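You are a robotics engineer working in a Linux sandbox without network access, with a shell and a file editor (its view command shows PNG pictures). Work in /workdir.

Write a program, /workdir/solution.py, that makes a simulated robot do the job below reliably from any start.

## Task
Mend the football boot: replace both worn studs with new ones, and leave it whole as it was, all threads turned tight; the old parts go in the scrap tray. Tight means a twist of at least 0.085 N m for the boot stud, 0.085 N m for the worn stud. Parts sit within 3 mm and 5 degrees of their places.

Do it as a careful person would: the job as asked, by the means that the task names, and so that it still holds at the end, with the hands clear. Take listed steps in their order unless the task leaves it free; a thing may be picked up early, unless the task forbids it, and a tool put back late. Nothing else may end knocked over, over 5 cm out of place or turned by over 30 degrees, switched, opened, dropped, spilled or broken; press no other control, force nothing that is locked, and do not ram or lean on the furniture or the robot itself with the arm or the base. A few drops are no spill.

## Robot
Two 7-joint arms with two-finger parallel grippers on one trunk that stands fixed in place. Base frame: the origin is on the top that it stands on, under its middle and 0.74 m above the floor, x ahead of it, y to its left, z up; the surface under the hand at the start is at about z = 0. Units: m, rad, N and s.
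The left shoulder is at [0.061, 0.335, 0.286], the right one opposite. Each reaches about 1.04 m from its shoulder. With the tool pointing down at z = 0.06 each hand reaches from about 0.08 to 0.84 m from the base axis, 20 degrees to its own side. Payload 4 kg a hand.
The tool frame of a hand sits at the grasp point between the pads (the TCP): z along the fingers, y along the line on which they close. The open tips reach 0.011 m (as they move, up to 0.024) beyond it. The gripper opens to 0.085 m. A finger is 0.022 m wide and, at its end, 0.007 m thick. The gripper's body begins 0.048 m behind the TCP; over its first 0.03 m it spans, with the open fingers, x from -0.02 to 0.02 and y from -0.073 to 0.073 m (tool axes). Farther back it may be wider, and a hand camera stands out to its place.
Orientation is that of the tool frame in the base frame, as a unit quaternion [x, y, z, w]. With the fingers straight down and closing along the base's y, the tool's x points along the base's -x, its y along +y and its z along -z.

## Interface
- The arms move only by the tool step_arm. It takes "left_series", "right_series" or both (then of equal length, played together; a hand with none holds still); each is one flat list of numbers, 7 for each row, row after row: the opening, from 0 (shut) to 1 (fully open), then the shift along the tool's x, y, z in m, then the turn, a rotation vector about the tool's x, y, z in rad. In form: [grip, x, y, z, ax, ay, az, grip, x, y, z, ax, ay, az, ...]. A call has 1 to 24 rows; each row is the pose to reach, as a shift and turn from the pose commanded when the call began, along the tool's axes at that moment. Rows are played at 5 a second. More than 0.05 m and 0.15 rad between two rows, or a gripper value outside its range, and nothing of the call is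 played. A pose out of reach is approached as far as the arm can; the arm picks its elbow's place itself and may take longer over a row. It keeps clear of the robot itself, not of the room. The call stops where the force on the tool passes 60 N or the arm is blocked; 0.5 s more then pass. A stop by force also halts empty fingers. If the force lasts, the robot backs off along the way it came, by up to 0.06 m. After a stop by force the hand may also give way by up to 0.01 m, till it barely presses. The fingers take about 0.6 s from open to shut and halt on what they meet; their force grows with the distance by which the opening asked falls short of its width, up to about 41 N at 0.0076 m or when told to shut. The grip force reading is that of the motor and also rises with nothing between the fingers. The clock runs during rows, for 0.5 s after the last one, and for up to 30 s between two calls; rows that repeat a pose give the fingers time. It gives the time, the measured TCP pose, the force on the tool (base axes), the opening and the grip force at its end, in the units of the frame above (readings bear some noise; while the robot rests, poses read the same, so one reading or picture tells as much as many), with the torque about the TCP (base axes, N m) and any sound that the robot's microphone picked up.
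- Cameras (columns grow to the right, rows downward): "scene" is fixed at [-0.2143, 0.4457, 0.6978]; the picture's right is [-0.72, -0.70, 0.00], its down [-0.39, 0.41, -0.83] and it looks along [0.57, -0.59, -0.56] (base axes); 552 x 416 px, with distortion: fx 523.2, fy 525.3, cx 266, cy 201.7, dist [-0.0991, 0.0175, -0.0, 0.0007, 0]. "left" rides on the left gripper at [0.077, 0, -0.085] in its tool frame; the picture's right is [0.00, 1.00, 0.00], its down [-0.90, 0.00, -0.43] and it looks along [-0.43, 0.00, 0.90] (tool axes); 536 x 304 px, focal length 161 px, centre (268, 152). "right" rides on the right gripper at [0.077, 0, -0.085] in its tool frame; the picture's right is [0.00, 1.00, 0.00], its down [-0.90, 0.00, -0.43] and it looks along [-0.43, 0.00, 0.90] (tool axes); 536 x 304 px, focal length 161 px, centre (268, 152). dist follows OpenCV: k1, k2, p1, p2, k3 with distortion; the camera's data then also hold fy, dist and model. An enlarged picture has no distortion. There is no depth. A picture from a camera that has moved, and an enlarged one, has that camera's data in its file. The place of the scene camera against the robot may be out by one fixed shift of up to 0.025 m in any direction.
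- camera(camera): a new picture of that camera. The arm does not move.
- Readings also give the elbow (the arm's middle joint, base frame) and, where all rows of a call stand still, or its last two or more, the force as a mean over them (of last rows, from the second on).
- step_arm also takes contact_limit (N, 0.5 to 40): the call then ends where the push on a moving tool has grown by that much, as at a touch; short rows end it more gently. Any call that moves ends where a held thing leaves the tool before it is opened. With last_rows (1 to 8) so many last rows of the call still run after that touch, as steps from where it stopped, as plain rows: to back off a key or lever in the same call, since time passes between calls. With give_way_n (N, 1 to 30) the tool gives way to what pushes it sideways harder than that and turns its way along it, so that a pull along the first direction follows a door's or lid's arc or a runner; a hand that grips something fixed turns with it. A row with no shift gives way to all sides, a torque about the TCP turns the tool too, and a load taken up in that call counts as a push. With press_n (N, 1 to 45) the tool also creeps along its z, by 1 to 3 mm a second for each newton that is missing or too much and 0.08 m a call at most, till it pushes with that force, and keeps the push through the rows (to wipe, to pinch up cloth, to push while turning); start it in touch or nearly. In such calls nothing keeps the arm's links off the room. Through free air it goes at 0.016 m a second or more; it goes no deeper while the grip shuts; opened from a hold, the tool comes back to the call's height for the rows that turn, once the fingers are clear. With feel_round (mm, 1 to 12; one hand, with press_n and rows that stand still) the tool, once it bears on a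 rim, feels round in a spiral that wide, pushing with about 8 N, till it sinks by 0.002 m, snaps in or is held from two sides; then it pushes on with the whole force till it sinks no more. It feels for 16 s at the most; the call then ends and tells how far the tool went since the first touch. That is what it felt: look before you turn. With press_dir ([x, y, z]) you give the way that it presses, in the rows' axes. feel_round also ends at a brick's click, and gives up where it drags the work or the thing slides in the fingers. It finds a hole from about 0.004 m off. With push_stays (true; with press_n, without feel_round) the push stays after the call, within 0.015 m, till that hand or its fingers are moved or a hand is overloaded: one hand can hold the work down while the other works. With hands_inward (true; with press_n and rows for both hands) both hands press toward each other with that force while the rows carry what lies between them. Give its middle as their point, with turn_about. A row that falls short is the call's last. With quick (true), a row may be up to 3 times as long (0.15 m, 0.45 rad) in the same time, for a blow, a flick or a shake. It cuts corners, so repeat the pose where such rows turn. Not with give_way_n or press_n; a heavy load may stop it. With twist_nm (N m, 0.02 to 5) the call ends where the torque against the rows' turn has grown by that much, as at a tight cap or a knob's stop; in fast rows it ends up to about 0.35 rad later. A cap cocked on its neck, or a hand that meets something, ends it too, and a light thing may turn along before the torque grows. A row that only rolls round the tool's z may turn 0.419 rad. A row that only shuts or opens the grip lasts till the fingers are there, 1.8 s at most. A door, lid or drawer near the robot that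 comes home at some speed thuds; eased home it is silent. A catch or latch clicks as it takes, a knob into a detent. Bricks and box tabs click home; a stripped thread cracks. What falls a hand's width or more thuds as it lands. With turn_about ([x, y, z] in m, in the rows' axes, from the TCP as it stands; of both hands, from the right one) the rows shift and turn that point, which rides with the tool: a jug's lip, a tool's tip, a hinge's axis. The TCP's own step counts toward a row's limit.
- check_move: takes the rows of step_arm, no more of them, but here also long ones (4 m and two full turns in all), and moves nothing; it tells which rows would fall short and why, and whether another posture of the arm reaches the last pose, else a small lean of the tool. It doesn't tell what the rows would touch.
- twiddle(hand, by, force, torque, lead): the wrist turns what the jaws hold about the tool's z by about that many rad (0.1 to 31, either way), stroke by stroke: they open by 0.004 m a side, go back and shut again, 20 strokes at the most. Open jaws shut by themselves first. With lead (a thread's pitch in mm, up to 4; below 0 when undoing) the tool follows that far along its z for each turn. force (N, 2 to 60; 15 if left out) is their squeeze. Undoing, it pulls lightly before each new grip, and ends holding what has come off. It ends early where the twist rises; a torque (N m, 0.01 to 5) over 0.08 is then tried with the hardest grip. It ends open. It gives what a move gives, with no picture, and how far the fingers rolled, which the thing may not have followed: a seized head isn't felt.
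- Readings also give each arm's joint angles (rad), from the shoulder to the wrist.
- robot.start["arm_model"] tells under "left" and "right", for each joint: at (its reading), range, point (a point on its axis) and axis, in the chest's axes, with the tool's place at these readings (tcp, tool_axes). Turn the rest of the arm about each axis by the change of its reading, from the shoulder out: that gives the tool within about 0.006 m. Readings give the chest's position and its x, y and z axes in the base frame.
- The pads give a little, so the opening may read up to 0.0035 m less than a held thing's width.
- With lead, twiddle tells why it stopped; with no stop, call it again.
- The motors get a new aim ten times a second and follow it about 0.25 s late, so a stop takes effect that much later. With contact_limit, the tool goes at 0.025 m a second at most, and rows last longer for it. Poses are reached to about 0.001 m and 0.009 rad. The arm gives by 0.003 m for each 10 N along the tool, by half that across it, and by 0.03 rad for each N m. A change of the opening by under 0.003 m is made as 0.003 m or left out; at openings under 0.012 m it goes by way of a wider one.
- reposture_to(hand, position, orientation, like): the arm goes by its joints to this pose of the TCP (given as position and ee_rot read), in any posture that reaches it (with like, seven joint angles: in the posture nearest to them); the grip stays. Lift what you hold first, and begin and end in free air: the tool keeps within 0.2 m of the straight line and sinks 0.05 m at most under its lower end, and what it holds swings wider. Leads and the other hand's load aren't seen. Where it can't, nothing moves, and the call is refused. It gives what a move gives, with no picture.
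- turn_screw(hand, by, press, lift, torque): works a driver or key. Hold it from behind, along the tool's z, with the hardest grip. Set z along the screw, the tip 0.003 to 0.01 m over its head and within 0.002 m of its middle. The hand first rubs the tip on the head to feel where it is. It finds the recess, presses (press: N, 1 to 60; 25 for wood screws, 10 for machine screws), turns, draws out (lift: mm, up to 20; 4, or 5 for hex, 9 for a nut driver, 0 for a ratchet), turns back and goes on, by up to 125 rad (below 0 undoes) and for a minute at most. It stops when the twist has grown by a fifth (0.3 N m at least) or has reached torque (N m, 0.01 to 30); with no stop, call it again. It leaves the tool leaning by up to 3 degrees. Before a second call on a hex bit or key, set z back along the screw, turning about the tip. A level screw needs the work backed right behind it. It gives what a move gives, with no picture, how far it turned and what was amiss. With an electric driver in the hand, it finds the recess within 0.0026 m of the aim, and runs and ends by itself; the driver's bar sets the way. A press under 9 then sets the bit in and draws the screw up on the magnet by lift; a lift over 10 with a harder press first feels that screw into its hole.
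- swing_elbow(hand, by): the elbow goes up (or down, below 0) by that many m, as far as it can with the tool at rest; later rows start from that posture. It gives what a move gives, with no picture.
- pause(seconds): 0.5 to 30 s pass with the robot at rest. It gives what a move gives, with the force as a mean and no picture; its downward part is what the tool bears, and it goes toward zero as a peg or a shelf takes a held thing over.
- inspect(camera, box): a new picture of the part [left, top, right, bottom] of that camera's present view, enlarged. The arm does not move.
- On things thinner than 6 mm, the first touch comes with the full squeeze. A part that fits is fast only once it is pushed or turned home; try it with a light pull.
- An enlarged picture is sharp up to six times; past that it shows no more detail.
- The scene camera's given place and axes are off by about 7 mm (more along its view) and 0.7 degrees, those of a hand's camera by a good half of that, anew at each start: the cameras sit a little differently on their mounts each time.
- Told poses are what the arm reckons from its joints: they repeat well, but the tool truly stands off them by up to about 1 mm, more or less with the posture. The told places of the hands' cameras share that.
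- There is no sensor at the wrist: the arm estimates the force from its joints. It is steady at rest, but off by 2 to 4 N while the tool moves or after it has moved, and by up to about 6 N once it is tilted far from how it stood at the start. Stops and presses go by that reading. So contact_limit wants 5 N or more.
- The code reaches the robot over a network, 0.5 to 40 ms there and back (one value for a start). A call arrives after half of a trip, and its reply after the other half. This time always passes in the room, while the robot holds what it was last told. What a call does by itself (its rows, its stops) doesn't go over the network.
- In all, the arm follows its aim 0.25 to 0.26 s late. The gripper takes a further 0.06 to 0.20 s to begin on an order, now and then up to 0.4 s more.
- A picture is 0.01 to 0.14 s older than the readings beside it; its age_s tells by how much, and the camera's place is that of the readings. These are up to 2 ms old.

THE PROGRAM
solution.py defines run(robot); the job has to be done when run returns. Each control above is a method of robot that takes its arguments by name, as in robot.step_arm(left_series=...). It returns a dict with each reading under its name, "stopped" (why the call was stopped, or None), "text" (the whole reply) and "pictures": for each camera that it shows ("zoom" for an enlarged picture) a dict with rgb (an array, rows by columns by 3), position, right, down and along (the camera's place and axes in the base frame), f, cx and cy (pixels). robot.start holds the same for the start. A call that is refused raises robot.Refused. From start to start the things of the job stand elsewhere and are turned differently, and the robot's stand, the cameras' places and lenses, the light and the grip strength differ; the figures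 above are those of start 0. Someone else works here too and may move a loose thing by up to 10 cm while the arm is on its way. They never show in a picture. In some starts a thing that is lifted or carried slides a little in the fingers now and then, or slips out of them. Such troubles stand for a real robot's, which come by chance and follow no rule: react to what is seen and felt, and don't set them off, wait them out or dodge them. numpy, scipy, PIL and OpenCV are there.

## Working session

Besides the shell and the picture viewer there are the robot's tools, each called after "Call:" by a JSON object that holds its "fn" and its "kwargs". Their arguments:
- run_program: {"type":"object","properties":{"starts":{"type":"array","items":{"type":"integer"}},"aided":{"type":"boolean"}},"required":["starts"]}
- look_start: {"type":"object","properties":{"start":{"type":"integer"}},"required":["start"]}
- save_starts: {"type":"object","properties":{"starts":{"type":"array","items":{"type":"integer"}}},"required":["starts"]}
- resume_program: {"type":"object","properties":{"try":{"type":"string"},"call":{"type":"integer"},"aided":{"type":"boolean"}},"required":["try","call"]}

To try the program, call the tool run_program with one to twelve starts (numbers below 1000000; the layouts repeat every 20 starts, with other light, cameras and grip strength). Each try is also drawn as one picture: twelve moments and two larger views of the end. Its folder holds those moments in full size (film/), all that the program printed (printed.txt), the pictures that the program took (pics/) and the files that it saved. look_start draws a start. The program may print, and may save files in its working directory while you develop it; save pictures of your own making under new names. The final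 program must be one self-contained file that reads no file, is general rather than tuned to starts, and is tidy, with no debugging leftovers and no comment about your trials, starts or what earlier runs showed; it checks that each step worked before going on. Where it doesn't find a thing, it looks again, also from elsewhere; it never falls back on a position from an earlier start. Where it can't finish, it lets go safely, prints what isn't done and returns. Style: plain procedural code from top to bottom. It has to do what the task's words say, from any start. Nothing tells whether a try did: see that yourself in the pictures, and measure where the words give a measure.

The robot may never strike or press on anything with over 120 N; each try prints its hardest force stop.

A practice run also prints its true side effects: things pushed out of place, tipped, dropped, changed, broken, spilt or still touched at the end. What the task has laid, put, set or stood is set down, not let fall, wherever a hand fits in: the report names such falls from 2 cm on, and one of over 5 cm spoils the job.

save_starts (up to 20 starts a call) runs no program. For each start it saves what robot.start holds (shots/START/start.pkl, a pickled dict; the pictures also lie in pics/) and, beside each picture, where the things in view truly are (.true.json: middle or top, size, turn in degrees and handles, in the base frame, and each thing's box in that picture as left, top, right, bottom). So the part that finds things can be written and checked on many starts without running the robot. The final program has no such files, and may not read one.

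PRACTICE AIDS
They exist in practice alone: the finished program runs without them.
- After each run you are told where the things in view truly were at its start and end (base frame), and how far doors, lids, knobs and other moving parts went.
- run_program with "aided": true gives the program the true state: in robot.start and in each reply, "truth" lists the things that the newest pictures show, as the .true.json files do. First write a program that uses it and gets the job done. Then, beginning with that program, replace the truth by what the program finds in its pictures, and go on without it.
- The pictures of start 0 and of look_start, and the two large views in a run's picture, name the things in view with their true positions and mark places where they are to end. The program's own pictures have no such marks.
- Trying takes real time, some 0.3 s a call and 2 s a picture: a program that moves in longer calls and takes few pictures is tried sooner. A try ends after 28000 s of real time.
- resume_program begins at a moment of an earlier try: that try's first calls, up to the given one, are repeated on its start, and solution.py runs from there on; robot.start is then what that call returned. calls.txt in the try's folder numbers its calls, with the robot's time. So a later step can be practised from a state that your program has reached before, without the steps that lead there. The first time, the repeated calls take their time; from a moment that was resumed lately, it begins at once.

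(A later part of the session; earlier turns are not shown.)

```bash
cd /workdir; sed -n 1,330p my/main.py
```

```text
"""Mend the football boot: the worn studs go into the scrap tray and new ones are screwed in.

The left arm is parked; the right arm and its hand camera do the work. Lengths are in m, angles in
rad, poses are 4 x 4 matrices in the base frame, and the bench is the level z = 0.
"""
import itertools

import cv2
import numpy as np
from scipy.optimize import least_squares, minimize
from scipy.spatial.transform import Rotation

UP = np.array([0.0, 0.0, 1.0])

# A stud is a pin, a hexagon and a cone: (from, to, radius, radius, sides) along its axis, from the hexagon's middle.
PIN, HEXAGON = (-0.0087, -0.004, 0.002, 0.002, 12), (-0.004, 0.004, 0.0092, 0.0092, 6)
STUD_PARTS = {"new": (PIN, HEXAGON, (0.004, 0.0134, 0.008, 0.0046, 18)), "worn": (PIN, HEXAGON, (0.004, 0.008, 0.008, 0.0065, 18))}
LYING, SEATED, STARTED = 0.008, 0.128, 0.132  # heights of the hexagon's middle
LEANS = np.radians([0, 12, -54, -90, 90])  # how far the pin points up in the ways that a stud can rest
PROPPED = np.radians(-50)  # set down like this, a stud rests on its pin and can be taken along its axis
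PITCH_MM, TIGHT_NM, WORN_STUDS = 0.8, 0.17, 2

# Solids are upright prisms in their thing's own axes: (x, y, half length, half width, corner radius, bottom, top).
SOLE = [(-0.001, -0.090, 0.046, 0.048, 0.045, 0.068, 0.118), (0.001, -0.045, 0.049, 0.060, 0.048, 0.050, 0.118),
        (0, 0.050, 0.039, 0.089, 0.036, 0.040, 0.118)]
STAND = [(0, 0.066, 0.054, 0.075, 0, 0, 0.016), (0, 0.078, 0.025, 0.025, 0.025, 0, 0.05)]
BOLTS = [(x, y) for x in (-0.042, 0.042) for y in (0.003, 0.127)]
SOCKETS = [(-0.019, 0.104), (0.0195, 0.104), (-0.028, -0.028), (0.033, -0.028), (-0.029, -0.081), (0.029, -0.081)]
TRAY = [(0, 0, 0.065, 0.05, 0.01, 0, 0.004)]
TRAY_WALLS = [(x, 0, 0.002, 0.05, 0, 0, 0.028) for x in (-0.063, 0.063)] + [(0, y, 0.065, 0.002, 0, 0, 0.028) for y in (-0.048, 0.048)]
HOLDER = [(0, 0, 0.03, 0.06, 0, 0, 0.022)]
CHART = [(0, 0, 0.21, 0.097 - 0.0155 * i, 0, 0, 0.0445 * (i + 1)) for i in range(6)]
UNSEEN = [(0.6, 0, 0.35, 0.5, 0, 0, 0.27)]
ROOM = [(0, 0, 2, 2, 0, -1, 0), (0, 1.02, 2, 0.5, 0, 0, 1), (0, -1.05, 2, 0.5, 0, 0, 0.2), (1.05, 0, 0.5, 2, 0, 0, 0.09), (1.18, 0, 0.5, 2, 0, 0, 1.5),
        (0, 0, 0.055, 0.055, 0.055, 0, 0.1), (-0.02, 0, 0.103, 0.03, 0, 0.075, 0.105), (-0.015, 0, 0.035, 0.025, 0.02, 0.1, 0.2),
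        (-0.055, 0, 0.05, 0.025, 0.02, 0.2, 0.6), (0.06, -0.33, 0.055, 0.055, 0.055, 0, 0.34), (0.06, 0.33, 0.055, 0.055, 0.055, 0, 0.34)]
PARKED_ARM = [(0.04, 0.33, 0.08, 0.07, 0.06, 0, 0.8)]
PARKING = [0, -0.2, 0, 0.9, 0, 0.9]
BENCH = (0.0, -0.46), (0.78, 0.46)

# Tints are (log red/green, log blue/green, log green), each less that of the bench's paint: (lowest, highest).
WHITE, RED = ((0.1, 0.12, 0), (0.32, 0.4, 3)), ((0.7, -1, -3), (3, 1, 3))
BROWN, PAINT = ((0.28, -0.25, -3), (0.62, 0.12, 3)), ((-0.12, -0.1, -3), (0.12, 0.1, 3))
STUD_TINTS = {"new": (0.2, 0.27), "worn": (0.46, 0.02)}
# Each thing: the solids that give its outline, the height of that outline, its tint, and its further solids.
THINGS = {"boot": (SOLE, 0.118, WHITE, STAND), "tray": (TRAY, 0.028, RED, TRAY_WALLS),
          "holder": (HOLDER, 0.022, BROWN, []), "chart": (CHART, 0, WHITE, [])}

# The hand as balls (x, y, z, radius) in the tool's axes; the y of a finger's balls counts from its pad.
FINGER = [(side * (0.011 - radius), radius, z, radius) for side in (-1, 0, 1)
          for z, radius in ((0.022, 0.002), (0.019, 0.0035), (0.013, 0.004), (0.005, 0.006), (-0.005, 0.007), (-0.016, 0.007))]
LINKS = [(0, side * y, z, 0.016) for side in (-1, 1) for y, z in ((0.028, -0.03), (0.04, -0.048), (0.052, -0.068))]
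HAND = [(0, 0, -0.066, 0.024), (-0.04, 0, -0.097, 0.021), (-0.04, 0, -0.115, 0.021), (0.083, 0, -0.1, 0.027), (0.055, 0, -0.11, 0.02),
        (0.058, -0.022, -0.156, 0.032), (0.058, 0.022, -0.156, 0.032)] + [(0, 0, -z, 0.044) for z in np.arange(0.11, 0.32, 0.04)]
FINGERTIP = np.array([0, 0, 0.024])
TIP_CORNERS = np.array([(x, y, 0.024, 1) for x in (-0.011, 0.011) for y in (-0.016, 0.016)])
CAMERA = np.array([0.077, 0, -0.085])
WIDE, AJAR, SHUT = 0.085, 0.028, 0.0
# What is left unused at the low and the high end of each joint's range; the wrist bends one way only.
RANGE_MARGINS = np.array([(0.1, -0.1), (0.05, -0.05), (0.1, -0.1), (0.03, -0.03), (1, -1), (2.25, -0.05), (0.15, -0.15)])
STAND_OFF = np.linspace(0.1, 0, 5)

# Poses from which the bench is surveyed: (TCP, heading and tilt in degrees).
LOOKOUTS = [((0.23, -0.08, 0.34), 180, -5), ((0.25, 0.10, 0.34), 100, -8), ((0.37, -0.06, 0.34), 0, -10), ((0.28, -0.27, 0.34), -80, -5)]
OTHER_LOOKOUTS = [((0.20, -0.20, 0.32), 160, -10), ((0.27, 0.18, 0.32), 130, 0), ((0.40, 0.04, 0.33), 20, 0), ((0.36, -0.33, 0.32), -55, -12)]

known = {}


class Stuck(Exception):
    """The job cannot go on."""


# ---------------------------------------------------------------- poses and the arm's model

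def pose_of(position, axes):
    pose = np.zeros(axes.shape[:-2] + (4, 4))
    pose[..., :3, :3], pose[..., :3, 3], pose[..., 3, 3] = axes, position, 1
    return pose


def tool_at(point, offset, heading, tilt):
    """Poses that bring offset (tool axes) to point, with the camera's side at heading and the fingers tilted that way."""
    heading, tilt = np.broadcast_arrays(heading, tilt)
    angles = np.column_stack([heading.ravel(), np.full(heading.size, np.pi), tilt.ravel()])
    axes = Rotation.from_euler("ZXY", angles).as_matrix().reshape(heading.shape + (3, 3))
    return pose_of(point - (axes @ np.asarray(offset)[..., None])[..., 0], axes)


def shifted(pose, shift):
    return pose_of(pose[..., :3, 3] + shift, pose[..., :3, :3])


def raised(pose, height):
    return shifted(pose, height * UP)


def backed(pose, distance):
    return shifted(pose, -distance * pose[..., :3, 2])


def approach(poses):
    return np.stack([backed(poses, distance) for distance in STAND_OFF], -3)


def stud_at(middle, heading, lean=0):
    """Poses of a stud whose pin points towards heading, and upwards by lean."""
    heading, lean = np.broadcast_arrays(heading, lean)
    angles = np.column_stack([heading.ravel(), -lean.ravel() - np.pi / 2])
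    return pose_of(middle, Rotation.from_euler("ZY", angles).as_matrix().reshape(heading.shape + (3, 3)))


def combinations(*choices):
    return [np.array(column) for column in zip(*itertools.product(*choices))]


def wrapped(angle):
    return (angle + np.pi) % (2 * np.pi) - np.pi


def arm_model():
    return known["robot"].start["arm_model"][known["hand"]]


def forward(joints):
    """The points and axes of the seven joints, and the tool's pose, for each row of joint angles."""
    model = arm_model()
    turn, shift = np.tile(np.eye(3), (len(joints), 1, 1)), np.array(known["robot"].start["chest position"])
    points, axes = [], []
    for angle, rest, point, axis in zip(np.transpose(joints), model["at"], model["point"], model["axis"]):
        points.append(turn @ point + shift)
        axes.append(turn @ axis)
        turn = turn @ Rotation.from_rotvec(np.outer(angle - rest, axis)).as_matrix()
        shift = points[-1] - turn @ point
    return np.stack(points, 1), np.stack(axes, 1), pose_of(turn @ model["tcp"] + shift, turn @ np.transpose(model["tool_axes"]))


def inverse(poses, joints, rounds, elbow_up=False):
    """Joint angles near the given ones for these poses, and whether each pose is reached within the joints' ranges."""
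    for _ in range(rounds):
        points, axes, tool = forward(joints)
        turn = Rotation.from_matrix(poses[:, :3, :3] @ tool[:, :3, :3].transpose(0, 2, 1)).as_rotvec()
        error = np.hstack([poses[:, :3, 3] - tool[:, :3, 3], 0.3 * turn])
        effect = np.concatenate([np.cross(axes, tool[:, None, :3, 3] - points), 0.3 * axes], 2)
        effect[:, 2] *= not elbow_up
        step = (effect @ np.linalg.solve(effect.transpose(0, 2, 1) @ effect + 1e-4 * np.eye(6), error[..., None]))[..., 0]
        joints = joints + step / np.maximum(1, 2 * abs(step).max(1, keepdims=True))
    low, high = np.transpose(arm_model()["range"] + RANGE_MARGINS)
    joints = wrapped(np.where(joints[:, 5:6] < 0, joints * [1, 1, 1, 1, 1, -1, 1] + [0, 0, 0, 0, np.pi, 0, np.pi], joints))
    reached = (abs(error).max(1) < 0.001) & ((joints > low) & (joints < high)).all(1)
    return np.clip(joints, low, high), reached


# ---------------------------------------------------------------- room to move

def outside(solid, place, points):
    """Distance in plan from points to a solid of a thing that stands at place (x, y, heading); below 0 inside."""
    x, y, half_x, half_y, corner = solid[:5]
    dx, dy, cos, sin = points[..., 0] - place[0], points[..., 1] - place[1], np.cos(place[2]), np.sin(place[2])
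    u, v = abs(cos * dx + sin * dy - x) - half_x + corner, abs(cos * dy - sin * dx - y) - half_y + corner
    return np.hypot(np.maximum(u, 0), np.maximum(v, 0)) + np.minimum(np.maximum(u, v), 0) - corner


def distance_to_things(points, above=-1.0, target=None):
    """Distance from points to the nearest solid that is higher than above; a stud at target does not count."""
    solids = [(solid, (0, 0, 0)) for solid in ROOM + PARKED_ARM + ([] if "chart" in known["places"] else UNSEEN)]
    for name, place in known["places"].items():
        solids += [(solid, place) for solid in THINGS[name][0] + THINGS[name][3]]
    for x, y, z in known["sockets"] + [stud[:3, 3] for studs in known["loose"].values() for stud in studs]:
        if target is None or np.hypot(x - target[0], y - target[1]) > 0.012:
            solids.append(((x, y, 0.01, 0.01, 0.01, z - 0.008, z + 0.012), (0, 0, 0)))
    nearest = np.full(points.shape[:-1], 1.0)
    for solid, place in solids:
        if solid[6] > above:
            over = np.maximum(solid[5] - points[..., 2], points[..., 2] - solid[6])
            nearest = np.minimum(nearest, np.hypot(np.maximum(outside(solid, place, points), 0), np.maximum(over, 0)))
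    return nearest


def finger_balls(gap):
    return np.array([(x, side * (gap / 2 + y), z, radius) for x, y, z, radius in FINGER for side in (-1, 1)])


def room(joints, gap=AJAR, target=None):
    """The least distance from the arm to anything, for each row of joint angles.

    With a target, the stud there does not count, and the fingers may come near what it rests on.
    """
    points, _, tool = forward(joints)
    share = np.linspace(0, 1, 6)[:, None]
    least = distance_to_things(points[:, 3:4] * (1 - share) + points[:, 5:6] * share).min(1) - 0.052
    for balls, above in ((finger_balls(gap), -1 if target is None else target[2] - 0.007), (np.array(LINKS + HAND), -1)):
        middles = balls[:, :3] @ tool[:, :3, :3].transpose(0, 2, 1) + tool[:, None, :3, 3]
        least = np.minimum(least, (distance_to_things(middles, above, target) - balls[:, 3]).min(1))
    return least


def in_sight(eyes, point):
    line = np.linspace(point, eyes, 100)
    return distance_to_things(line, point[2] - 0.007, point).min(0) > 0.005


def behind_fingers(point):
    """Whether the hand's own fingers hide this point from its camera."""
    x, y, z = (np.linalg.inv(tool_pose()) @ [*point, 1])[:3] - CAMERA
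    _, aside, ahead = (CAMERA + np.linspace(-0.09, -0.064, 9)[:, None] / min(x, -1e-6) * [x, y, z]).T
    from_pad = abs(aside) - read("finger_gap") / 2
    return ((ahead < -0.015) & (abs(aside) < 0.08) | (ahead < 0.027 - 0.15 * read("finger_gap")) & (abs(from_pad - 0.006) < 0.009)).any()


def rate(paths, target, gap=AJAR):
    """For each tool path: the arm's room along it (-1 if out of reach) and the joint angles for its first pose."""
    wrist = backed(paths[:, 0], 0.31)[:, :3, 3] - arm_model()["point"][0]
    joints = np.tile([0, 0.4, 0, 1.7, 0, 1.0, 0], (len(paths), 1))
    joints[:, 0] = np.arctan2(wrist[:, 1], wrist[:, 0])
    first, reached = inverse(paths[:, 0], joints, 25, elbow_up=True)
    least, joints = np.where(reached, 1.0, -1), first.copy()
    for poses in paths.transpose(1, 0, 2, 3):
        live = least > -0.01
        if live.any():
            joints[live], reached = inverse(poses[live], joints[live], 5)
            least[live] = np.minimum(least[live], np.where(reached, room(joints[live], gap, target), -1))
    return least, first


def route(start, goal):
    """Joint angles to pass through from start to goal, lifting the arm at either end as needed, or None."""
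    def free(a, b):
        line = np.linspace(a, b, 2 + int(abs(b - a).max() / 0.04))
        from_ends = np.minimum(abs(line - start).max(1), abs(line - goal).max(1))
        return (room(line, gap) > np.minimum(margin, tightest - 0.002 + 2 * margin * from_ends)).all()

    def lifts(joints):
        tool = forward([joints])[2][0]
        aims = [lift(tool, distance) for lift in (raised, backed) for distance in (0.08, 0.16, 0.26)]
        aims += [shifted(tool, shift) for shift in np.random.default_rng(0).normal((0, 0, 0.15), 0.08, (scatter, 3))]
        straight = inverse(np.array(aims), np.tile(joints, (len(aims), 1)), 10)[0]
        leaning = [joints - [0, back, 0, bend, 0, 0, 0] for back, bend in ((0.3, 0), (0.6, 0), (0.7, -0.3))]
        return [lift for lift in (joints, *straight, *leaning) if free(joints, lift)]

    gap = read("finger_gap")
    tightest = min(*room([start, goal], gap), 0.01)
    for margin, scatter in ((0.025, 0), (0.01, 20)):
        ways = [[start, a, b, goal] for a, b in itertools.product(lifts(start), lifts(goal))]
        for way in sorted(ways, key=lambda way: sum(step + 0.2 for step in abs(np.diff(way, axis=0)).max(1) if step > 0)):
            if free(way[1], way[2]):
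                return way
    return None


# ---------------------------------------------------------------- moving

def act(control, **arguments):
    known["reading"] = getattr(known["robot"], control)(**arguments)
    return known["reading"]


def read(name, reply=None):
    """A reading of the working hand."""
    return np.array((reply or known["reading"])[known["hand"] + "_" + name])


def tool_pose(reply=None):
    return pose_of(read("position", reply), Rotation.from_quat(read("ee_rot", reply)).as_matrix())


def play(rows, **limits):
    """Plays rows of shifts and turns at the present opening; tells why they stopped short, or None."""
    series = [float(value) for row in rows for value in (known["gap"] / WIDE, *row)]
    return act("step_arm", **{known["hand"] + "_series": series}, **limits)["stopped"]


def move(pose, step=0.02, **limits):
    """Moves the tool straight to pose; tells why it stopped short, or None."""
    change = np.linalg.inv(tool_pose()) @ pose
    change = np.concatenate([change[:3, 3], Rotation.from_matrix(change[:3, :3]).as_rotvec()])
    rows = int(np.clip(np.ceil(max(np.linalg.norm(change[:3]) / step, np.linalg.norm(change[3:]) / 0.08)), 1, 24))
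    return play([change * row / rows for row in range(1, rows + 1)], **limits)


def set_gap(gap):
    if gap != known["gap"]:
        known["gap"] = gap
        play(np.zeros((3, 6)))


def holding():
    return known["gap"] == SHUT and 0.009 < read("finger_gap") < 0.025


def swing(joints):
    """Moves the arm by its joints or, where the robot refuses that, the tool along the same way; tells why it stopped short, or None."""
    pose, now = forward([joints])[2][0], read("joint angles")
    try:
        return act("reposture_to", hand=known["hand"], position=pose[:3, 3].tolist(),
                   orientation=Rotation.from_matrix(pose[:3, :3]).as_quat().tolist(), like=np.asarray(joints).tolist())["stopped"]
    except known["robot"].Refused:
        stops = (move(pose, 0.03) for pose in forward(np.linspace(now, joints, 2 + int(abs(joints - now).max() / 0.25)))[2][1:])
        return next(filter(None, stops), None)


def travel(goal):
    """Takes the arm to these joint angles by a free way; tells whether it got there."""
    for _ in range(3):
        way = route(read("joint angles"), goal)
        if way is not None:
            stages = [stage for a, b in zip(way, way[1:]) for stage in np.linspace(a, b, 1 + int(np.ceil(abs(b - a)[:6].max())))[1:]]
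            if not any(swing(stage) for stage in stages):
                return True
        elif room([read("joint angles")], read("finger_gap"))[0] > 0.02:
            break
        move(raised(backed(tool_pose(), 0.02), 0.02), contact_limit=15)
    return False


def go_to_best(paths, target, wish=0.0, least_room=0.001, gap=AJAR):
    """Travels to the start of the roomiest and nearest of these paths; gives its index, or None."""
    space, joints = rate(paths, target, gap)
    way = abs(joints - read("joint angles")).max(1)
    merit = np.minimum(space, 0.015) + 3 * np.minimum(space - 0.004, 0) - 0.001 * way + wish
    for index in [index for index in np.argsort(-merit) if space[index] >= least_room][:6]:
        if travel(joints[index]):
            return index
    return None


# ---------------------------------------------------------------- seeing

def camera_pose(view):
    told = np.column_stack([view["right"], view["down"], view["along"]])
```

```bash
cd /workdir; sed -n 330,640p my/main.py
```

```text
    told = np.column_stack([view["right"], view["down"], view["along"]])
    mount = known["mount"]
    return view["position"] + told @ mount[:3], told @ Rotation.from_rotvec(mount[3:]).as_matrix()


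def project(view, points):
    place, axes = camera_pose(view)
    seen = (points - place) @ axes
    return view["f"] * seen[..., :2] / np.maximum(seen[..., 2:], 1e-3) + [view["cx"] - 0.5, view["cy"] - 0.5]


def sample(view, image, points):
    return cv2.remap(image, np.float32(project(view, points)), None, cv2.INTER_LINEAR, borderValue=(np.nan,) * 4)


def level_grid(low, high, step, height):
    x, y = np.meshgrid(np.arange(low[0], high[0], step), np.arange(low[1], high[1], step), indexing="ij")
    return np.dstack([x, y, np.full_like(x, height)])


def tinted(tints, limits):
    return ((tints > limits[0]) & (tints < limits[1])).all(-1)


def with_tints(view):
    red, green, blue = np.log(cv2.GaussianBlur(np.float32(view["rgb"]), (0, 0), 0.7) + 4).transpose(2, 0, 1)
    tints = np.dstack([red - green, blue - green, green])
    paint = (red - green < -0.06) & (blue - green < -0.15)
    usual = np.median(tints[paint] if paint.any() else tints.reshape(-1, 3), 0)
    usual[:2] = known.setdefault("paint", usual[:2].copy())
    return dict(view, tints=tints - usual)


def picture():
    return with_tints(known["robot"].camera(camera="right")["pictures"]["right"])


def close_up(point):
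    """An enlarged picture round a point, or None if the camera does not face it."""
    start = known["robot"].start
    u, v = project(start["pictures"]["right"], (tool_pose(start) @ np.linalg.inv(tool_pose()) @ [*point, 1])[:3])
    height, width = start["pictures"]["right"]["rgb"].shape[:2]
    if not (8 < u < width - 8 and 8 < v < height - 8):
        return None
    left, top = int(np.clip(u - 53, 0, width - 106)), int(np.clip(v - 30, 0, height - 60))
    return with_tints(known["robot"].inspect(camera="right", box=[left, top, left + 106, top + 60])["pictures"]["zoom"])


def calibrate(views):
    """Finds how the camera sits on its mount from the outlines of the open fingers, which are dark in every view."""
    light = np.log(cv2.GaussianBlur(np.max([view["rgb"] for view in views], 0).mean(2, dtype=np.float32), (0, 0), 0.6) + 1)
    rim = np.linspace([(0.009, 0.044, 0.0085), (0.005, 0.043, 0.011), (-0.011, 0.043, 0.003)],
                      [(0.009, 0.049, 0.0085), (-0.005, 0.043, 0.011), (-0.011, 0.043, -0.022)], 10)
    outward = np.array([(0.0004, 0, 0.0006), (0, -0.0007, 0), (0, -0.0007, 0)])
    tool = tool_pose()
    inner, outer = (np.concatenate([side, side * [1, -1, 1]]) @ tool[:3, :3].T + tool[:3, 3] for side in (rim - outward, rim + outward))

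    def contrast(mount):
        known["mount"] = np.insert(mount, 3, [0, 0])
        return np.mean(sample(views[-1], light, inner) - sample(views[-1], light, outer))

    shifts = np.arange(-0.012, 0.0121, 0.001)
    rough = min(itertools.product(shifts, shifts, shifts[::3], [0]), key=contrast)
    contrast(minimize(contrast, rough, method="Powell", options={"direc": np.diag([0.001, 0.001, 0.001, 0.01])}).x)


def find_thing(views, name):
    """The place (x, y, heading) where the thing's outline best parts its tint from the bench's paint, or None."""
    solids, height, tint, _ = THINGS[name]
    grid = level_grid(*BENCH, 0.002, height)
    tints = np.array([sample(view, view["tints"], grid) for view in views])
    evidence = cv2.GaussianBlur(np.float32(np.where(tinted(tints, PAINT).any(0), -1, tinted(tints, tint).any(0))), (0, 0), 2)
    size = 0.002 * int(max(np.hypot(abs(solid[0]) + solid[2], abs(solid[1]) + solid[3]) for solid in solids) / 0.002 + 8)
    patch = level_grid((-size, -size), (size + 0.001, size + 0.001), 0.002, 0)
    best, place = 0.7, None
    for heading in np.radians(np.arange(0, 360 if name == "boot" else 180, 1.5)):
        distance = np.min([outside(solid, (0, 0, heading), patch) for solid in solids], 0)
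        inner, ring = distance <= 0, (distance > 0) & (distance < 0.012)
        score = cv2.filter2D(evidence, -1, np.float32(inner / inner.sum() - 0.5 * ring / ring.sum()), borderType=cv2.BORDER_CONSTANT)
        if score.max() > best:
            best, place = score.max(), np.array([*grid.reshape(-1, 3)[score.argmax(), :2], heading])
    return place


def on_thing(name, x, y, height):
    place = known["places"][name]
    return Rotation.from_euler("z", place[2]).apply([x, y, height]) + [place[0], place[1], 0]


def stud_edges(parts, eye):
    """Points and directions of the edges of a stud that show from the direction eye, all in the stud's axes."""
    lines = []
    for low, high, low_radius, high_radius, sides in parts:
        angle = np.arange(sides) * 2 * np.pi / sides
        ring = np.column_stack([np.cos(angle), np.sin(angle), np.zeros(sides)])
        foot, top = ring * low_radius + low * UP, ring * high_radius + high * UP
        faces = np.cross(np.roll(foot, -1, 0) - foot, top - foot) @ eye > 0
        lengthwise = faces | np.roll(faces, 1) if sides == 6 else faces ^ np.roll(faces, 1)
        lines += zip(foot[lengthwise], top[lengthwise])
        for corners, end_shows in ((foot, eye[2] < 0), (top, eye[2] > 0)):
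            if sides == 6 or abs(corners[0, 2]) > HEXAGON[1]:
                lines += zip(corners[faces | end_shows], np.roll(corners, -1, 0)[faces | end_shows])
    counts = [max(1, round(np.linalg.norm(b - a) / 0.0013)) for a, b in lines]
    points, directions = np.array([(a + (b - a) * (i + 0.5) / count, b - a) for (a, b), count in zip(lines, counts)
                                   for i in range(count)]).transpose(1, 0, 2)
    rays = points[:, None] + np.arange(0.001, 0.02, 0.001)[:, None] * eye
    radius = np.max([np.interp(rays[..., 2], part[:2], part[2:4], 0, 0) * np.cos(np.pi / part[4]) for part in parts], 0)
    shown = (np.hypot(rays[..., 0], rays[..., 1]) > radius - 0.0002).all(1)
    return points[shown], directions[shown]


def fit_stud(view, kind, near, attitudes, axis):
    """The pose of a stud, level with the point near, whose edges best follow those in the view, and how well (0 to 1).

    Poses along the expected axis are favoured.
    """
    eye = camera_pose(view)[0] - near
    for step, spread in ((0.001, 0.01), (0.0003, 0.0016)):
        blur = max(0.8, 0.5 * step * view["f"] / np.linalg.norm(eye))
        down, across = np.gradient(cv2.GaussianBlur(view["tints"] * np.float32([1.5, 2.5, 1]), (0, 0), blur) * blur, axis=(0, 1))
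        field = np.dstack([(across ** 2 - down ** 2).sum(2), (2 * across * down).sum(2)])
        field /= (across ** 2 + down ** 2).sum(2, keepdims=True) + 0.02 ** 2
        middles = level_grid(near[:2] - spread, near[:2] + spread, step, near[2]).reshape(-1, 3)
        scores = []
        for axes in attitudes:
            points, directions = (part @ axes.T for part in stud_edges(STUD_PARTS[kind], eye @ axes / np.linalg.norm(eye)))
            du, dv = (project(view, near + points + 0.1 * directions) - project(view, near + points)).T
            wanted = np.column_stack([dv ** 2 - du ** 2, -2 * du * dv]) / (du ** 2 + dv ** 2 + 1e-9)[:, None]
            scores.append((np.nan_to_num(sample(view, field, middles[:, None] + points)) * wanted).sum(2).mean(1))
        scores = scores + np.where(attitudes[:, :, 2] @ axis > 0.9, 0.08, -0.05 * abs(attitudes[:, 2, 2]))[:, None]
        attitude, middle = np.unravel_index(scores.argmax(), scores.shape)
        near, axes = middles[middle], attitudes[attitude]
        attitudes = Rotation.from_euler("z", np.arange(-8, 9, 2)[:, None], degrees=True).as_matrix() @ axes
    return pose_of(near, axes), scores.max()


def likeness(tints, kind):
    """How well these tints suit a stud of this kind, from 0 to 1."""
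    return np.exp(-((tints[..., :2] - STUD_TINTS[kind]) ** 2).sum(-1) / 0.2 ** 2)


def likeness_at(view, point, kind):
    tints = sample(view, view["tints"], point + level_grid((-0.004, -0.004), (0.0041, 0.0041), 0.001, 0.004))
    return np.nan_to_num(likeness(tints, kind)).mean()


def stud_in(view, point, kind, axis):
    """The pose of a stud of this kind that shows in the view at about this point, or None."""
    upright = point[2] >= SEATED
    attitudes = combinations(np.radians(np.arange(0, 60 if upright else 360, 10)), [-np.pi / 2] if upright else LEANS)
    stud, score = fit_stud(view, kind, point, stud_at(point, *attitudes)[:, :3, :3], axis)
    return stud if score > 0.42 and likeness_at(view, stud[:3, 3], kind) > 0.45 else None


def stud_near(point, kind, axis=(0, 0, 0)):
    """Looks closely for a stud of this kind at about this point, expected along this axis; gives its pose, or None."""
    view = close_up(point)
    return view and stud_in(view, point, kind, axis)


def refine_mount(socket, kind):
    """Views the stud in a socket from three sides, near and far, and corrects the camera's mount till the views agree."""
    headings, stations = np.radians(np.arange(0, 360, 20)), ((0, 0.2), (0, 0.05), (np.pi / 2, 0.05), (np.pi, 0.05), (np.pi, 0.2))
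    paths = np.stack([tool_at(socket + lift * UP, FINGERTIP, headings + turn, 0) for turn, lift in stations], 1)
    best = go_to_best(paths, None, least_room=0.01)
    sightings, mount = [], known["mount"]
    for pose in paths[best] if best is not None else []:
        move(pose, 0.04)
        view = close_up(socket)
        stud = view and stud_in(view, socket, kind, UP)
        if stud is not None:
            sightings.append((view, project(view, stud[:3, 3]), np.linalg.norm(view["position"] - socket) / view["f"]))

    def misfit(change):
        known["mount"] = mount + [*change[:2], 0, *change[2:4], 0]
        errors = [(project(view, socket + [*change[4:], 0]) - pixel) * scale for view, pixel, scale in sightings]
        return np.concatenate([*errors, change * [0.1, 0.1, 0.02, 0.02, 0.01, 0.01]])

    misfit(least_squares(lambda change: 1000 * misfit(change / 1000), np.zeros(6), loss="soft_l1").x / 1000)


def stud_spots(view, kind, highest):
    """Points where something small and tinted like a stud rests on the bench or on a top up to highest, the plainest first."""
    grid = level_grid(*BENCH, 0.002, LYING)
    for name, place in known["places"].items():
        for solid in THINGS[name][0] + THINGS[name][3]:
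            if solid[6] < highest:
                grid[..., 2] = np.maximum(grid[..., 2], (outside(solid, place, grid) < 0) * solid[6] + LYING)
    tints = np.nan_to_num(sample(view, view["tints"], grid))
    around = (cv2.medianBlur(np.uint8(np.clip(tints * 80 + 128, 0, 255)), 21) - 128.0) / 80
    tints = cv2.GaussianBlur(tints, (0, 0), 1.5)
    plain = cv2.GaussianBlur(np.linalg.norm((tints - around) * [1, 2, 0.3], axis=2) * likeness(tints, kind), (0, 0), 1.5)
    peaks = (plain == cv2.dilate(plain, np.ones((7, 7)))) & (plain > 0.08)
    spots = grid[peaks][np.argsort(-plain[peaks])]
    fixed = known["sockets"] + [on_thing("boot", x, y, 0.024) for x, y in BOLTS]
    return [spot for spot in spots if in_sight(camera_pose(view)[0], spot) and not behind_fingers(spot) and not near_any(spot, fixed)]


def near_any(point, others):
    return any(np.linalg.norm(point - other) < 0.012 for other in others)


def note_studs(view, kind, highest=0.025):
    """Adds the loose studs of this kind that show from here to the known ones."""
    for spot in stud_spots(view, kind, highest)[:5]:
        middles = [stud[:3, 3] for stud in known["loose"][kind]]
        stud = None if near_any(spot, middles) else stud_near(spot, kind)
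        if stud is not None and not near_any(stud[:3, 3], middles):
            known["loose"][kind].append(stud)


def note_things(views, names):
    for name in names:
        place = find_thing(views, name)
        if place is not None:
            known["places"][name] = place


def survey(lookouts, kind=None, highest=0.025):
    """Looks over the bench from all round and notes where the things stand and where studs of this kind lie."""
    if kind:
        known["loose"][kind] = []
    views = []
    for point, heading, tilt in lookouts:
        if go_to_best(tool_at(point, np.zeros(3), np.radians([[heading]]), np.radians(tilt)), None) is not None:
            set_gap(SHUT if holding() else WIDE)
            views.append(picture())
            if kind:
                note_studs(views[-1], kind, highest)
    if not views:
        raise Stuck("the arm finds no way to look over the bench")
    if "mount" not in known:
        calibrate(views)
    note_things(views, ("tray", "holder", "chart") if known["sockets"] else THINGS)
    return views


def in_tray(stud):
    return outside(TRAY[0], known["places"]["tray"], stud[:3, 3]) < 0


def scrapped():
    return sum(map(in_tray, known["loose"]["worn"]))


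def tray_stays(view):
    """Whether the view shows the tray where it was last seen; else its new place is found."""
    place = find_thing([view], "tray")
    if place is not None and np.linalg.norm(place[:2] - known["places"]["tray"][:2]) < 0.012:
        return True
    survey(LOOKOUTS, "worn")
    return False


# ---------------------------------------------------------------- handling

def pointing(stud):
    """The heading of a loose stud's pin."""
    return np.arctan2(-stud[0, 1], stud[1, 1])


def in_line(held):
    """Whether a stud with this pose in the tool points its pin along the fingers, as it must to be fitted."""
    return held[..., 2, 2] < -np.cos(np.radians(17))


def lowest_tip(poses):
    return (poses[..., 2, :] @ TIP_CORNERS.T).min(-1)


def grasps(stud, kind):
    """Tool poses that take a loose stud well past its middle, and how much room (m) each is worth."""
    turn, tilt, edge = combinations(np.radians(np.arange(0, 360, 10)), np.radians(np.arange(-50, 51, 5)), np.linspace(0.004, 0.018, 8))
    fitting = in_line(np.linalg.inv(tool_at(0, np.zeros(3), pointing(stud) + turn, tilt)) @ stud)
    across, askew, sloping = abs(np.sin(turn)), abs(np.sin(2 * turn)), abs(np.sin(tilt))
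    depth = np.minimum(np.where(fitting, 0.003, 0.005 + 0.002 * across), (LYING - 0.001 - edge * sloping) / np.cos(tilt))
    offset = FINGERTIP - np.column_stack([np.where(tilt > 0, 1, -1) * (0.011 - edge), -0.0023 * np.sin(turn), depth])
    poses = tool_at(stud[:3, 3], offset, pointing(stud) + turn, tilt)
    wish = depth - 0.004 * across - 0.006 * askew - 0.002 * sloping - (0.2 + 0.4 * across) * abs(edge - 0.011)
    if kind == "new":
        propping = stud_at(LYING * UP, 0, PROPPED) @ np.linalg.inv(stud) @ poses
        wish += np.where(fitting, 0.03 - 0.02 * np.arccos(np.clip(-poses[:, :3, 2] @ stud[:3, 2], -1, 1)),
                         0.012 * propping[:, 2, 2] ** 4 * (lowest_tip(propping) > 0) * (across < 0.4))
    wish -= 0.012 * (depth < 0.0029 + 0.006 * askew * sloping * ~fitting)
    return poses[depth > 0.0029], wish[depth > 0.0029]


def follow(grasp, stud, kind):
    """Looks at the stud again; gives the grasp moved along with it (None if it lies otherwise) and its pose (None if it is gone)."""
    seen = stud_near(stud[:3, 3], kind, stud[:3, 2]) if in_sight((tool_pose() @ [*CAMERA, 1])[:3], stud[:3, 3]) else stud
    if seen is None or seen[:3, 2] @ stud[:3, 2] < 0.9:
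        return None, seen
    turn = wrapped(pointing(seen) - pointing(stud)) if abs(stud[2, 2]) < 0.9 else 0
    return stud_at(seen[:3, 3], turn) @ np.linalg.inv(stud_at(stud[:3, 3], 0)) @ grasp, seen


def pinch(grasp, stud):
    """Brings the open fingers round a stud and shuts them; keeps them shut and notes the hold only if it is a sound one."""
    if not move(backed(raised(grasp, 0.002), 0.004), 0.003, contact_limit=8):
        move(raised(grasp, -0.0005), 0.001, contact_limit=6)
    tool = tool_pose()
    if np.linalg.norm(tool[:3, 3] - grasp[:3, 3]) > 0.002:
        return
    set_gap(SHUT)
    if not holding() or tool_pose()[2, 3] - tool[2, 3] > 0.002:
        return set_gap(AJAR)
    # The pads have turned the stud to lie along them or, where they stay wide apart, across.
    held = np.linalg.inv(tool) @ stud
    axis = held[:3, 2] * ([0, 1, 0] if read("finger_gap") > 0.0205 else [1, 0, 1])
    turn = Rotation.align_vectors([axis + 1e-9], [held[:3, 2]])[0].as_matrix()
    known["held"] = pose_of(held[:3, 3] * [1, 0, 1], turn @ held[:3, :3])
```

```bash
cd /workdir; sed -n 640,940p my/main.py
```

```text
    known["held"] = pose_of(held[:3, 3] * [1, 0, 1], turn @ held[:3, :3])


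def take(stud, kind):
    """Tries to take a loose stud, along its axis if it can. Gives its pose if it is seen to lie there still, or None."""
    set_gap(AJAR)
    known["loose"][kind] = [other for other in known["loose"][kind] if not near_any(stud[:3, 3], [other[:3, 3]])]
    poses, wish = grasps(stud, kind)
    seen = in_sight((backed(poses, STAND_OFF[0]) @ [*CAMERA, 1])[:, :3], stud[:3, 3])
    failed = sum((abs(poses - pose) * [1, 1, 1, 20]).max((1, 2)) < 0.2 for pose in known["failed"])
    best = go_to_best(approach(poses), stud[:3, 3], wish + 0.006 * seen - 0.005 * failed, -0.004)
    grasp, stud = (None, stud) if best is None else follow(poses[best], stud, kind)
    if grasp is None:
        return stud
    space = rate(approach(np.array([grasp, poses[best]])), stud[:3, 3])[0]
    if space[0] < min(0.004, space[1] - 0.0015):
        return stud
    if space[0] > 0.005 and abs(grasp[:3, 1] @ stud[:3, 2]) > 0.4:
        set_gap(AJAR + 0.005)
    move(backed(grasp, STAND_OFF[0]))
    if not move(backed(grasp, 0.03), contact_limit=10):
        closer, stud = follow(grasp, stud, kind)
        if closer is not None:
            grasp = closer
            pinch(grasp, stud)
    back_off(grasp)
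    if holding() or stud is None:
        return None
    known["failed"].append(grasp)
    return follow(grasp, stud, kind)[1]


def openness(spots):
    """The room that the hand has at each of these spots, in the better tenth of its attitudes."""
    spot, heading, tilt = combinations(spots, np.radians(np.arange(0, 360, 20)), np.radians([-35, -20, -8, 8, 20, 35]))
    space = np.clip(rate(tool_at(spot, FINGERTIP, heading, tilt)[:, None], spots[0])[0], 0, 0.02)
    return np.sort(space.reshape(len(spots), -1))[:, -11:].mean(1)


def drag(stud):
    """Rakes a stud that is hard to take towards the open with the shut fingertips; tells whether there was room for that."""
    set_gap(SHUT)
    middle, length, bearings = stud[:3, 3], 0.045, np.radians(np.arange(0, 360, 15))
    ways = np.column_stack([np.cos(bearings), np.sin(bearings), 0 * bearings])
    gains = openness(middle + length * ways) - openness([middle])
    clear = distance_to_things(middle + np.linspace(0.2, 1.1, 6)[:, None, None] * length * ways, middle[2] - 0.007, middle).min(0) > 0.011
    useful = np.flatnonzero(clear & (gains > 0.002))
    if not len(useful):
        return False
    choice, askew, side, tilt = combinations(useful, np.radians(np.arange(-180, 180, 20)), (1, -1), np.radians([5, 15, 25, 35, 50, 65]))
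    way = ways[choice]
    behind = 0.007 + 0.009 * (way @ stud[:3, 2]) ** 2 + np.hypot(0.011 * np.cos(askew) * np.cos(tilt), 0.008 * np.sin(askew))
    tips = middle + np.outer(0.012 + 0.011 * np.sin(tilt), UP) - behind[:, None] * way
    starts = tool_at(tips, FINGERTIP, bearings[choice] + askew + (side > 0) * np.pi, side * tilt)
    paths = np.concatenate([approach(starts), shifted(starts, length * way - 0.008 * UP)[:, None]], 1)
    best = go_to_best(paths, middle, gains[choice] - 0.008 * abs(askew) * (0.3 + tilt) - 0.01 * abs(tilt - 0.4), -0.001, SHUT)
    if best is None:
        return False
    if not move(raised(starts[best], 0.002), 0.005, contact_limit=8):
        move(raised(starts[best], -0.012), 0.001, contact_limit=6)
        down, along = np.array([-UP, length * way[best]]) @ starts[best, :3, :3]
        play([(*along * max(0, row - 3) / 20, 0, 0, 0) for row in range(24)], press_n=5, press_dir=down.tolist())
    back_off(raised(tool_pose(), 0.005))
    return True


def back_off(pose):
    """Draws the hand back along the fingers to the start of its approach to pose."""
    short = max(0, (pose[:3, 3] - tool_pose()[:3, 3]) @ pose[:3, 2])
    move(backed(raised(pose, 0.003), short + 0.004))
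    for _ in range(3):
        if not move(backed(pose, STAND_OFF[0]), contact_limit=20):
            break


def set_down(pose):
    """From the start of the approach to pose, lowers the stud till it touches, lets go if it is down, and backs off."""
    if not move(raised(pose, 0.008), 0.005, contact_limit=10):
        move(raised(pose, -0.012), 0.001, contact_limit=6)
    if tool_pose()[2, 3] < pose[2, 3] + 0.012:
        set_gap(AJAR)
    back_off(pose)


def lay_in_the_open():
    """Lays the held stud where there is room to take it again, propped on its pin if the hold allows; gives its intended pose."""
    spots = level_grid((0.14, -0.42), (0.49, 0.31), 0.03, LYING).reshape(-1, 3)
    spot, heading, side = combinations(spots[distance_to_things(spots, 0) > 0.04], np.radians(np.arange(0, 360, 20)), (1, -1))
    ways = [backed(tool_at(spot, FINGERTIP, heading + turn + (side < 0) * np.pi, side * np.radians(27)), back)
            for turn, back in ((0, 0.1), (-0.15, 0.04), (0, 0), (0.15, 0.04))]
    space = np.minimum(rate(np.stack(ways, 1), spot[0])[0], 0.015)
    choice, lean = combinations(np.flatnonzero(space > space.max() - 0.01), [PROPPED, 0, np.radians(30), np.radians(60)])
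    studs = stud_at(spot[choice], heading[choice], lean)
    poses = studs @ np.linalg.inv(known["held"])
    way = np.linalg.norm(spot[choice] - tool_pose()[:3, 3], axis=1)
    wish = space[choice] - 0.01 * way - 0.03 * lean + 15 * np.minimum(lowest_tip(poses), 0)
    for _ in range(3):
        best = go_to_best(approach(poses), spot[0], wish, 0.005)
        if best is None:
            break
        if holding():
            set_down(poses[best])
        if not holding():
            return studs[best]
        wish -= 0.05 * (np.linalg.norm(spot[choice] - spot[choice[best]], axis=1) < 0.08)
    raise Stuck("there is no room on the bench to lay a stud down")


def secure(stud, kind):
    """Takes a loose stud, and tells whether it did. A new one is laid down and taken again till it is held in line."""
    misses = 0
    for _ in range(12):
        stud = take(stud, kind)
        misses = 0 if holding() else misses + 1
        if holding():
            if kind == "worn" or in_line(known["held"]):
                return True
            laid = lay_in_the_open()
            stud = stud_near(laid[:3, 3], kind, laid[:3, 2])
        if stud is None or misses == 6 or misses == 3 and drag(stud):
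            break
    return False


def fetch(kind, wanted):
    """Finds a loose stud of this kind that is wanted and takes it; a worn one only if the tray lacks one."""
    for lookouts, highest in ((LOOKOUTS, 0.025), (OTHER_LOOKOUTS, 0.025), (LOOKOUTS, 0.12), (OTHER_LOOKOUTS, 0.12)) * 3:
        survey(lookouts, kind, highest)
        if kind == "worn" and scrapped() >= known["removed"]:
            return False
        for stud in sorted(filter(wanted, known["loose"][kind]), key=lambda stud: -distance_to_things(stud[:3, 3], 0, stud[:3, 3])):
            if secure(stud, kind):
                return True
    raise Stuck(f"no loose {kind} stud can be found and taken")


def grip_on(socket, kind, height):
    """Sets the open fingers round a stud of this kind that stands in a socket; tells whether one stands there."""
    set_gap(AJAR)
    middle, offset = np.array([*socket[:2], height]), FINGERTIP - 0.0025 * UP
    headings = np.radians(np.arange(0, 360, 15))
    grips = tool_at(middle, offset, headings, 0)
    best = go_to_best(np.stack([raised(grips, lift) for lift in (0.05, 0.02, 0)], 1), middle)
    if best is None:
        raise Stuck("the hand cannot get over a socket of the boot")
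    stud = stud_near(middle, kind, UP)
    if stud is None:
        return False
    if kind == "worn":
        socket[:2] = stud[:2, 3]
    grip = tool_at(stud[:3, 3], offset, headings[best], 0)
    move(raised(grip, 0.02))
    move(raised(grip, 0.003), 0.004, contact_limit=8)
    move(grip, 0.001, contact_limit=8)
    known["held"] = np.linalg.inv(tool_pose()) @ stud
    return True


def unscrew(force):
    """Turns the stud between the fingers out of its socket and lifts it off; tells whether it is in the hand."""
    for _ in range(5):
        if "come off" in (act("twiddle", hand="right", by=-20, force=force, lead=-PITCH_MM * 1.15)["stopped"] or ""):
            known["gap"] = SHUT
            break
    move(raised(tool_pose(), 0.05), 0.004, contact_limit=15)
    return holding()


def scrap():
    """Sets the held stud down in the tray and looks what lies there."""
    for _ in range(4):
        spots = [on_thing("tray", x, y, 0.013) for x in (-0.024, 0.024) for y in (0, -0.012, 0.012)]
        spot, heading, tilt = combinations(spots, np.radians(np.arange(0, 360, 30)), np.radians([0, 20, -20, 40]))
        poses = tool_at(spot, known["held"][:3, 3], heading, tilt)
        best = go_to_best(approach(poses), None, -0.005 * abs(tilt) + np.minimum(distance_to_things(spot, 0.005), 0.03))
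        if holding() and tray_stays(picture()) and best is not None:
            set_down(poses[best])
        if not holding():
            view = picture()
            if tray_stays(view):
                note_studs(view, "worn")
            return
    raise Stuck("the hand cannot get to the scrap tray")


def discard(socket):
    """Takes the worn stud out of a socket and into the tray; tells whether that socket held one."""
    if not grip_on(socket, "worn", SEATED):
        return False
    known["removed"] += 1
    held = unscrew(30)
    for _ in range(5):
        if held or grip_on(socket, "worn", SEATED) and unscrew(45) or fetch("worn", lambda stud: not in_tray(stud)):
            scrap()
        if scrapped() >= known["removed"]:
            return True
        held = False
    raise Stuck("a worn stud does not get into the tray")


def start_thread(socket):
    """Sets the held stud into a socket and turns it till a pull shows that its thread has caught; lets go only then."""
    middle, headings, turn = np.array([*socket[:2], STARTED]), np.radians(np.arange(0, 360, 10)), np.radians(50)

    def seat(heading, shift=0):
        return stud_at(middle + shift, heading, -np.pi / 2) @ np.linalg.inv(known["held"])

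    best = go_to_best(np.stack([seat(headings, 0.04 * UP), seat(headings), seat(headings - turn / 2), seat(headings - turn)], 1), middle)
    if best is None:
        raise Stuck("the hand cannot bring a new stud to its socket")
    heading = headings[best]
    for ahead, aside in ((0, 0), (0.003, 0), (-0.003, 0), (0, 0.003), (0, -0.003), (0.006, 0), (-0.006, 0)):
        if not holding():
            break
        shift = Rotation.from_euler("z", heading).apply([ahead, aside, 0])
        move(seat(heading, shift + 0.009 * UP), 0.005, contact_limit=8)
        move(seat(heading, shift + 0.005 * UP))
        move(seat(heading, shift - 0.008 * UP), 0.001, contact_limit=7)
        down = -tool_pose()[2, :3]
        rows = [(0, 0, 0, *down * turn * max(0, row - 2) / 8) for row in range(11)]
        play(rows, turn_about=known["held"][:3, 3].tolist(), press_n=6, press_dir=down.tolist())
        pressed = tool_pose()
        move(raised(pressed, 0.009), 0.001, contact_limit=8)
        if tool_pose()[2, 3] - pressed[2, 3] < 0.002:
            set_gap(AJAR)
            break
    move(raised(tool_pose(), 0.04))
    return not holding()


def tighten():
    """Turns the stud between the fingers till it is tight; tells whether it went in by its whole thread."""
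    turned = 0
    for _ in range(6):
        reply = act("twiddle", hand="right", by=31, force=15, lead=PITCH_MM, torque=TIGHT_NM)
        turned += reply["fingers rolled"]
        if "torque" in (reply["stopped"] or "") and reply["fingers rolled"] < 1.5:
            return turned > 24
    return False


def renew(socket):
    """Screws a new stud into an empty socket."""
    for _ in range(5):
        fetch("new", lambda stud: True)
        if start_thread(socket) and grip_on(socket, "new", STARTED):
            if tighten():
                move(raised(tool_pose(), 0.05))
                return
            unscrew(30)
        if holding():
            lay_in_the_open()
    raise Stuck("a new stud does not take in its socket")


def mend():
    swing(np.append(PARKING, read("joint angles")[6]))
    known["hand"] = "right"
    move(raised(tool_pose(), max(0, 0.38 - tool_pose()[2, 3])))
    for lookouts in (LOOKOUTS, OTHER_LOOKOUTS, LOOKOUTS):
        views = survey(lookouts)
        if {"boot", "tray"} <= set(known["places"]):
            break
    else:
        raise Stuck("the boot and the scrap tray cannot be found")
    worn_first = sorted(SOCKETS, key=lambda socket: -sum(likeness_at(view, on_thing("boot", *socket, SEATED), "worn") for view in views))
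    known["sockets"] = [on_thing("boot", *socket, SEATED) for socket in worn_first]
    refine_mount(known["sockets"][0], "worn")
    note_things(views, THINGS)
    known["sockets"] = [on_thing("boot", *socket, SEATED) for socket in worn_first]
    empty = []
    for socket in known["sockets"]:
        if len(empty) < WORN_STUDS and discard(socket):
            empty.append(socket)
    for socket in empty:
        renew(socket)
        known["fitted"] += 1
    if len(empty) < WORN_STUDS:
        raise Stuck("a worn stud cannot be found on the boot")


def run(robot):
    known.clear()
    known.update(robot=robot, hand="left", reading=robot.start, gap=WIDE, places={}, sockets=[],
                 loose={"new": [], "worn": []}, failed=[], removed=0, fitted=0)
    try:
        mend()
    except (Stuck, robot.Refused) as trouble:
        print(f"Not done, as {trouble}: {WORN_STUDS - scrapped()} worn stud(s) not seen in the tray, {WORN_STUDS - known['fitted']} new not fitted.")
    try:
        if holding():
            lay_in_the_open()
        move(raised(tool_pose(), 0.1), contact_limit=15)
    except (Stuck, robot.Refused) as trouble:
        print("The hand is not clear:", trouble)
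```

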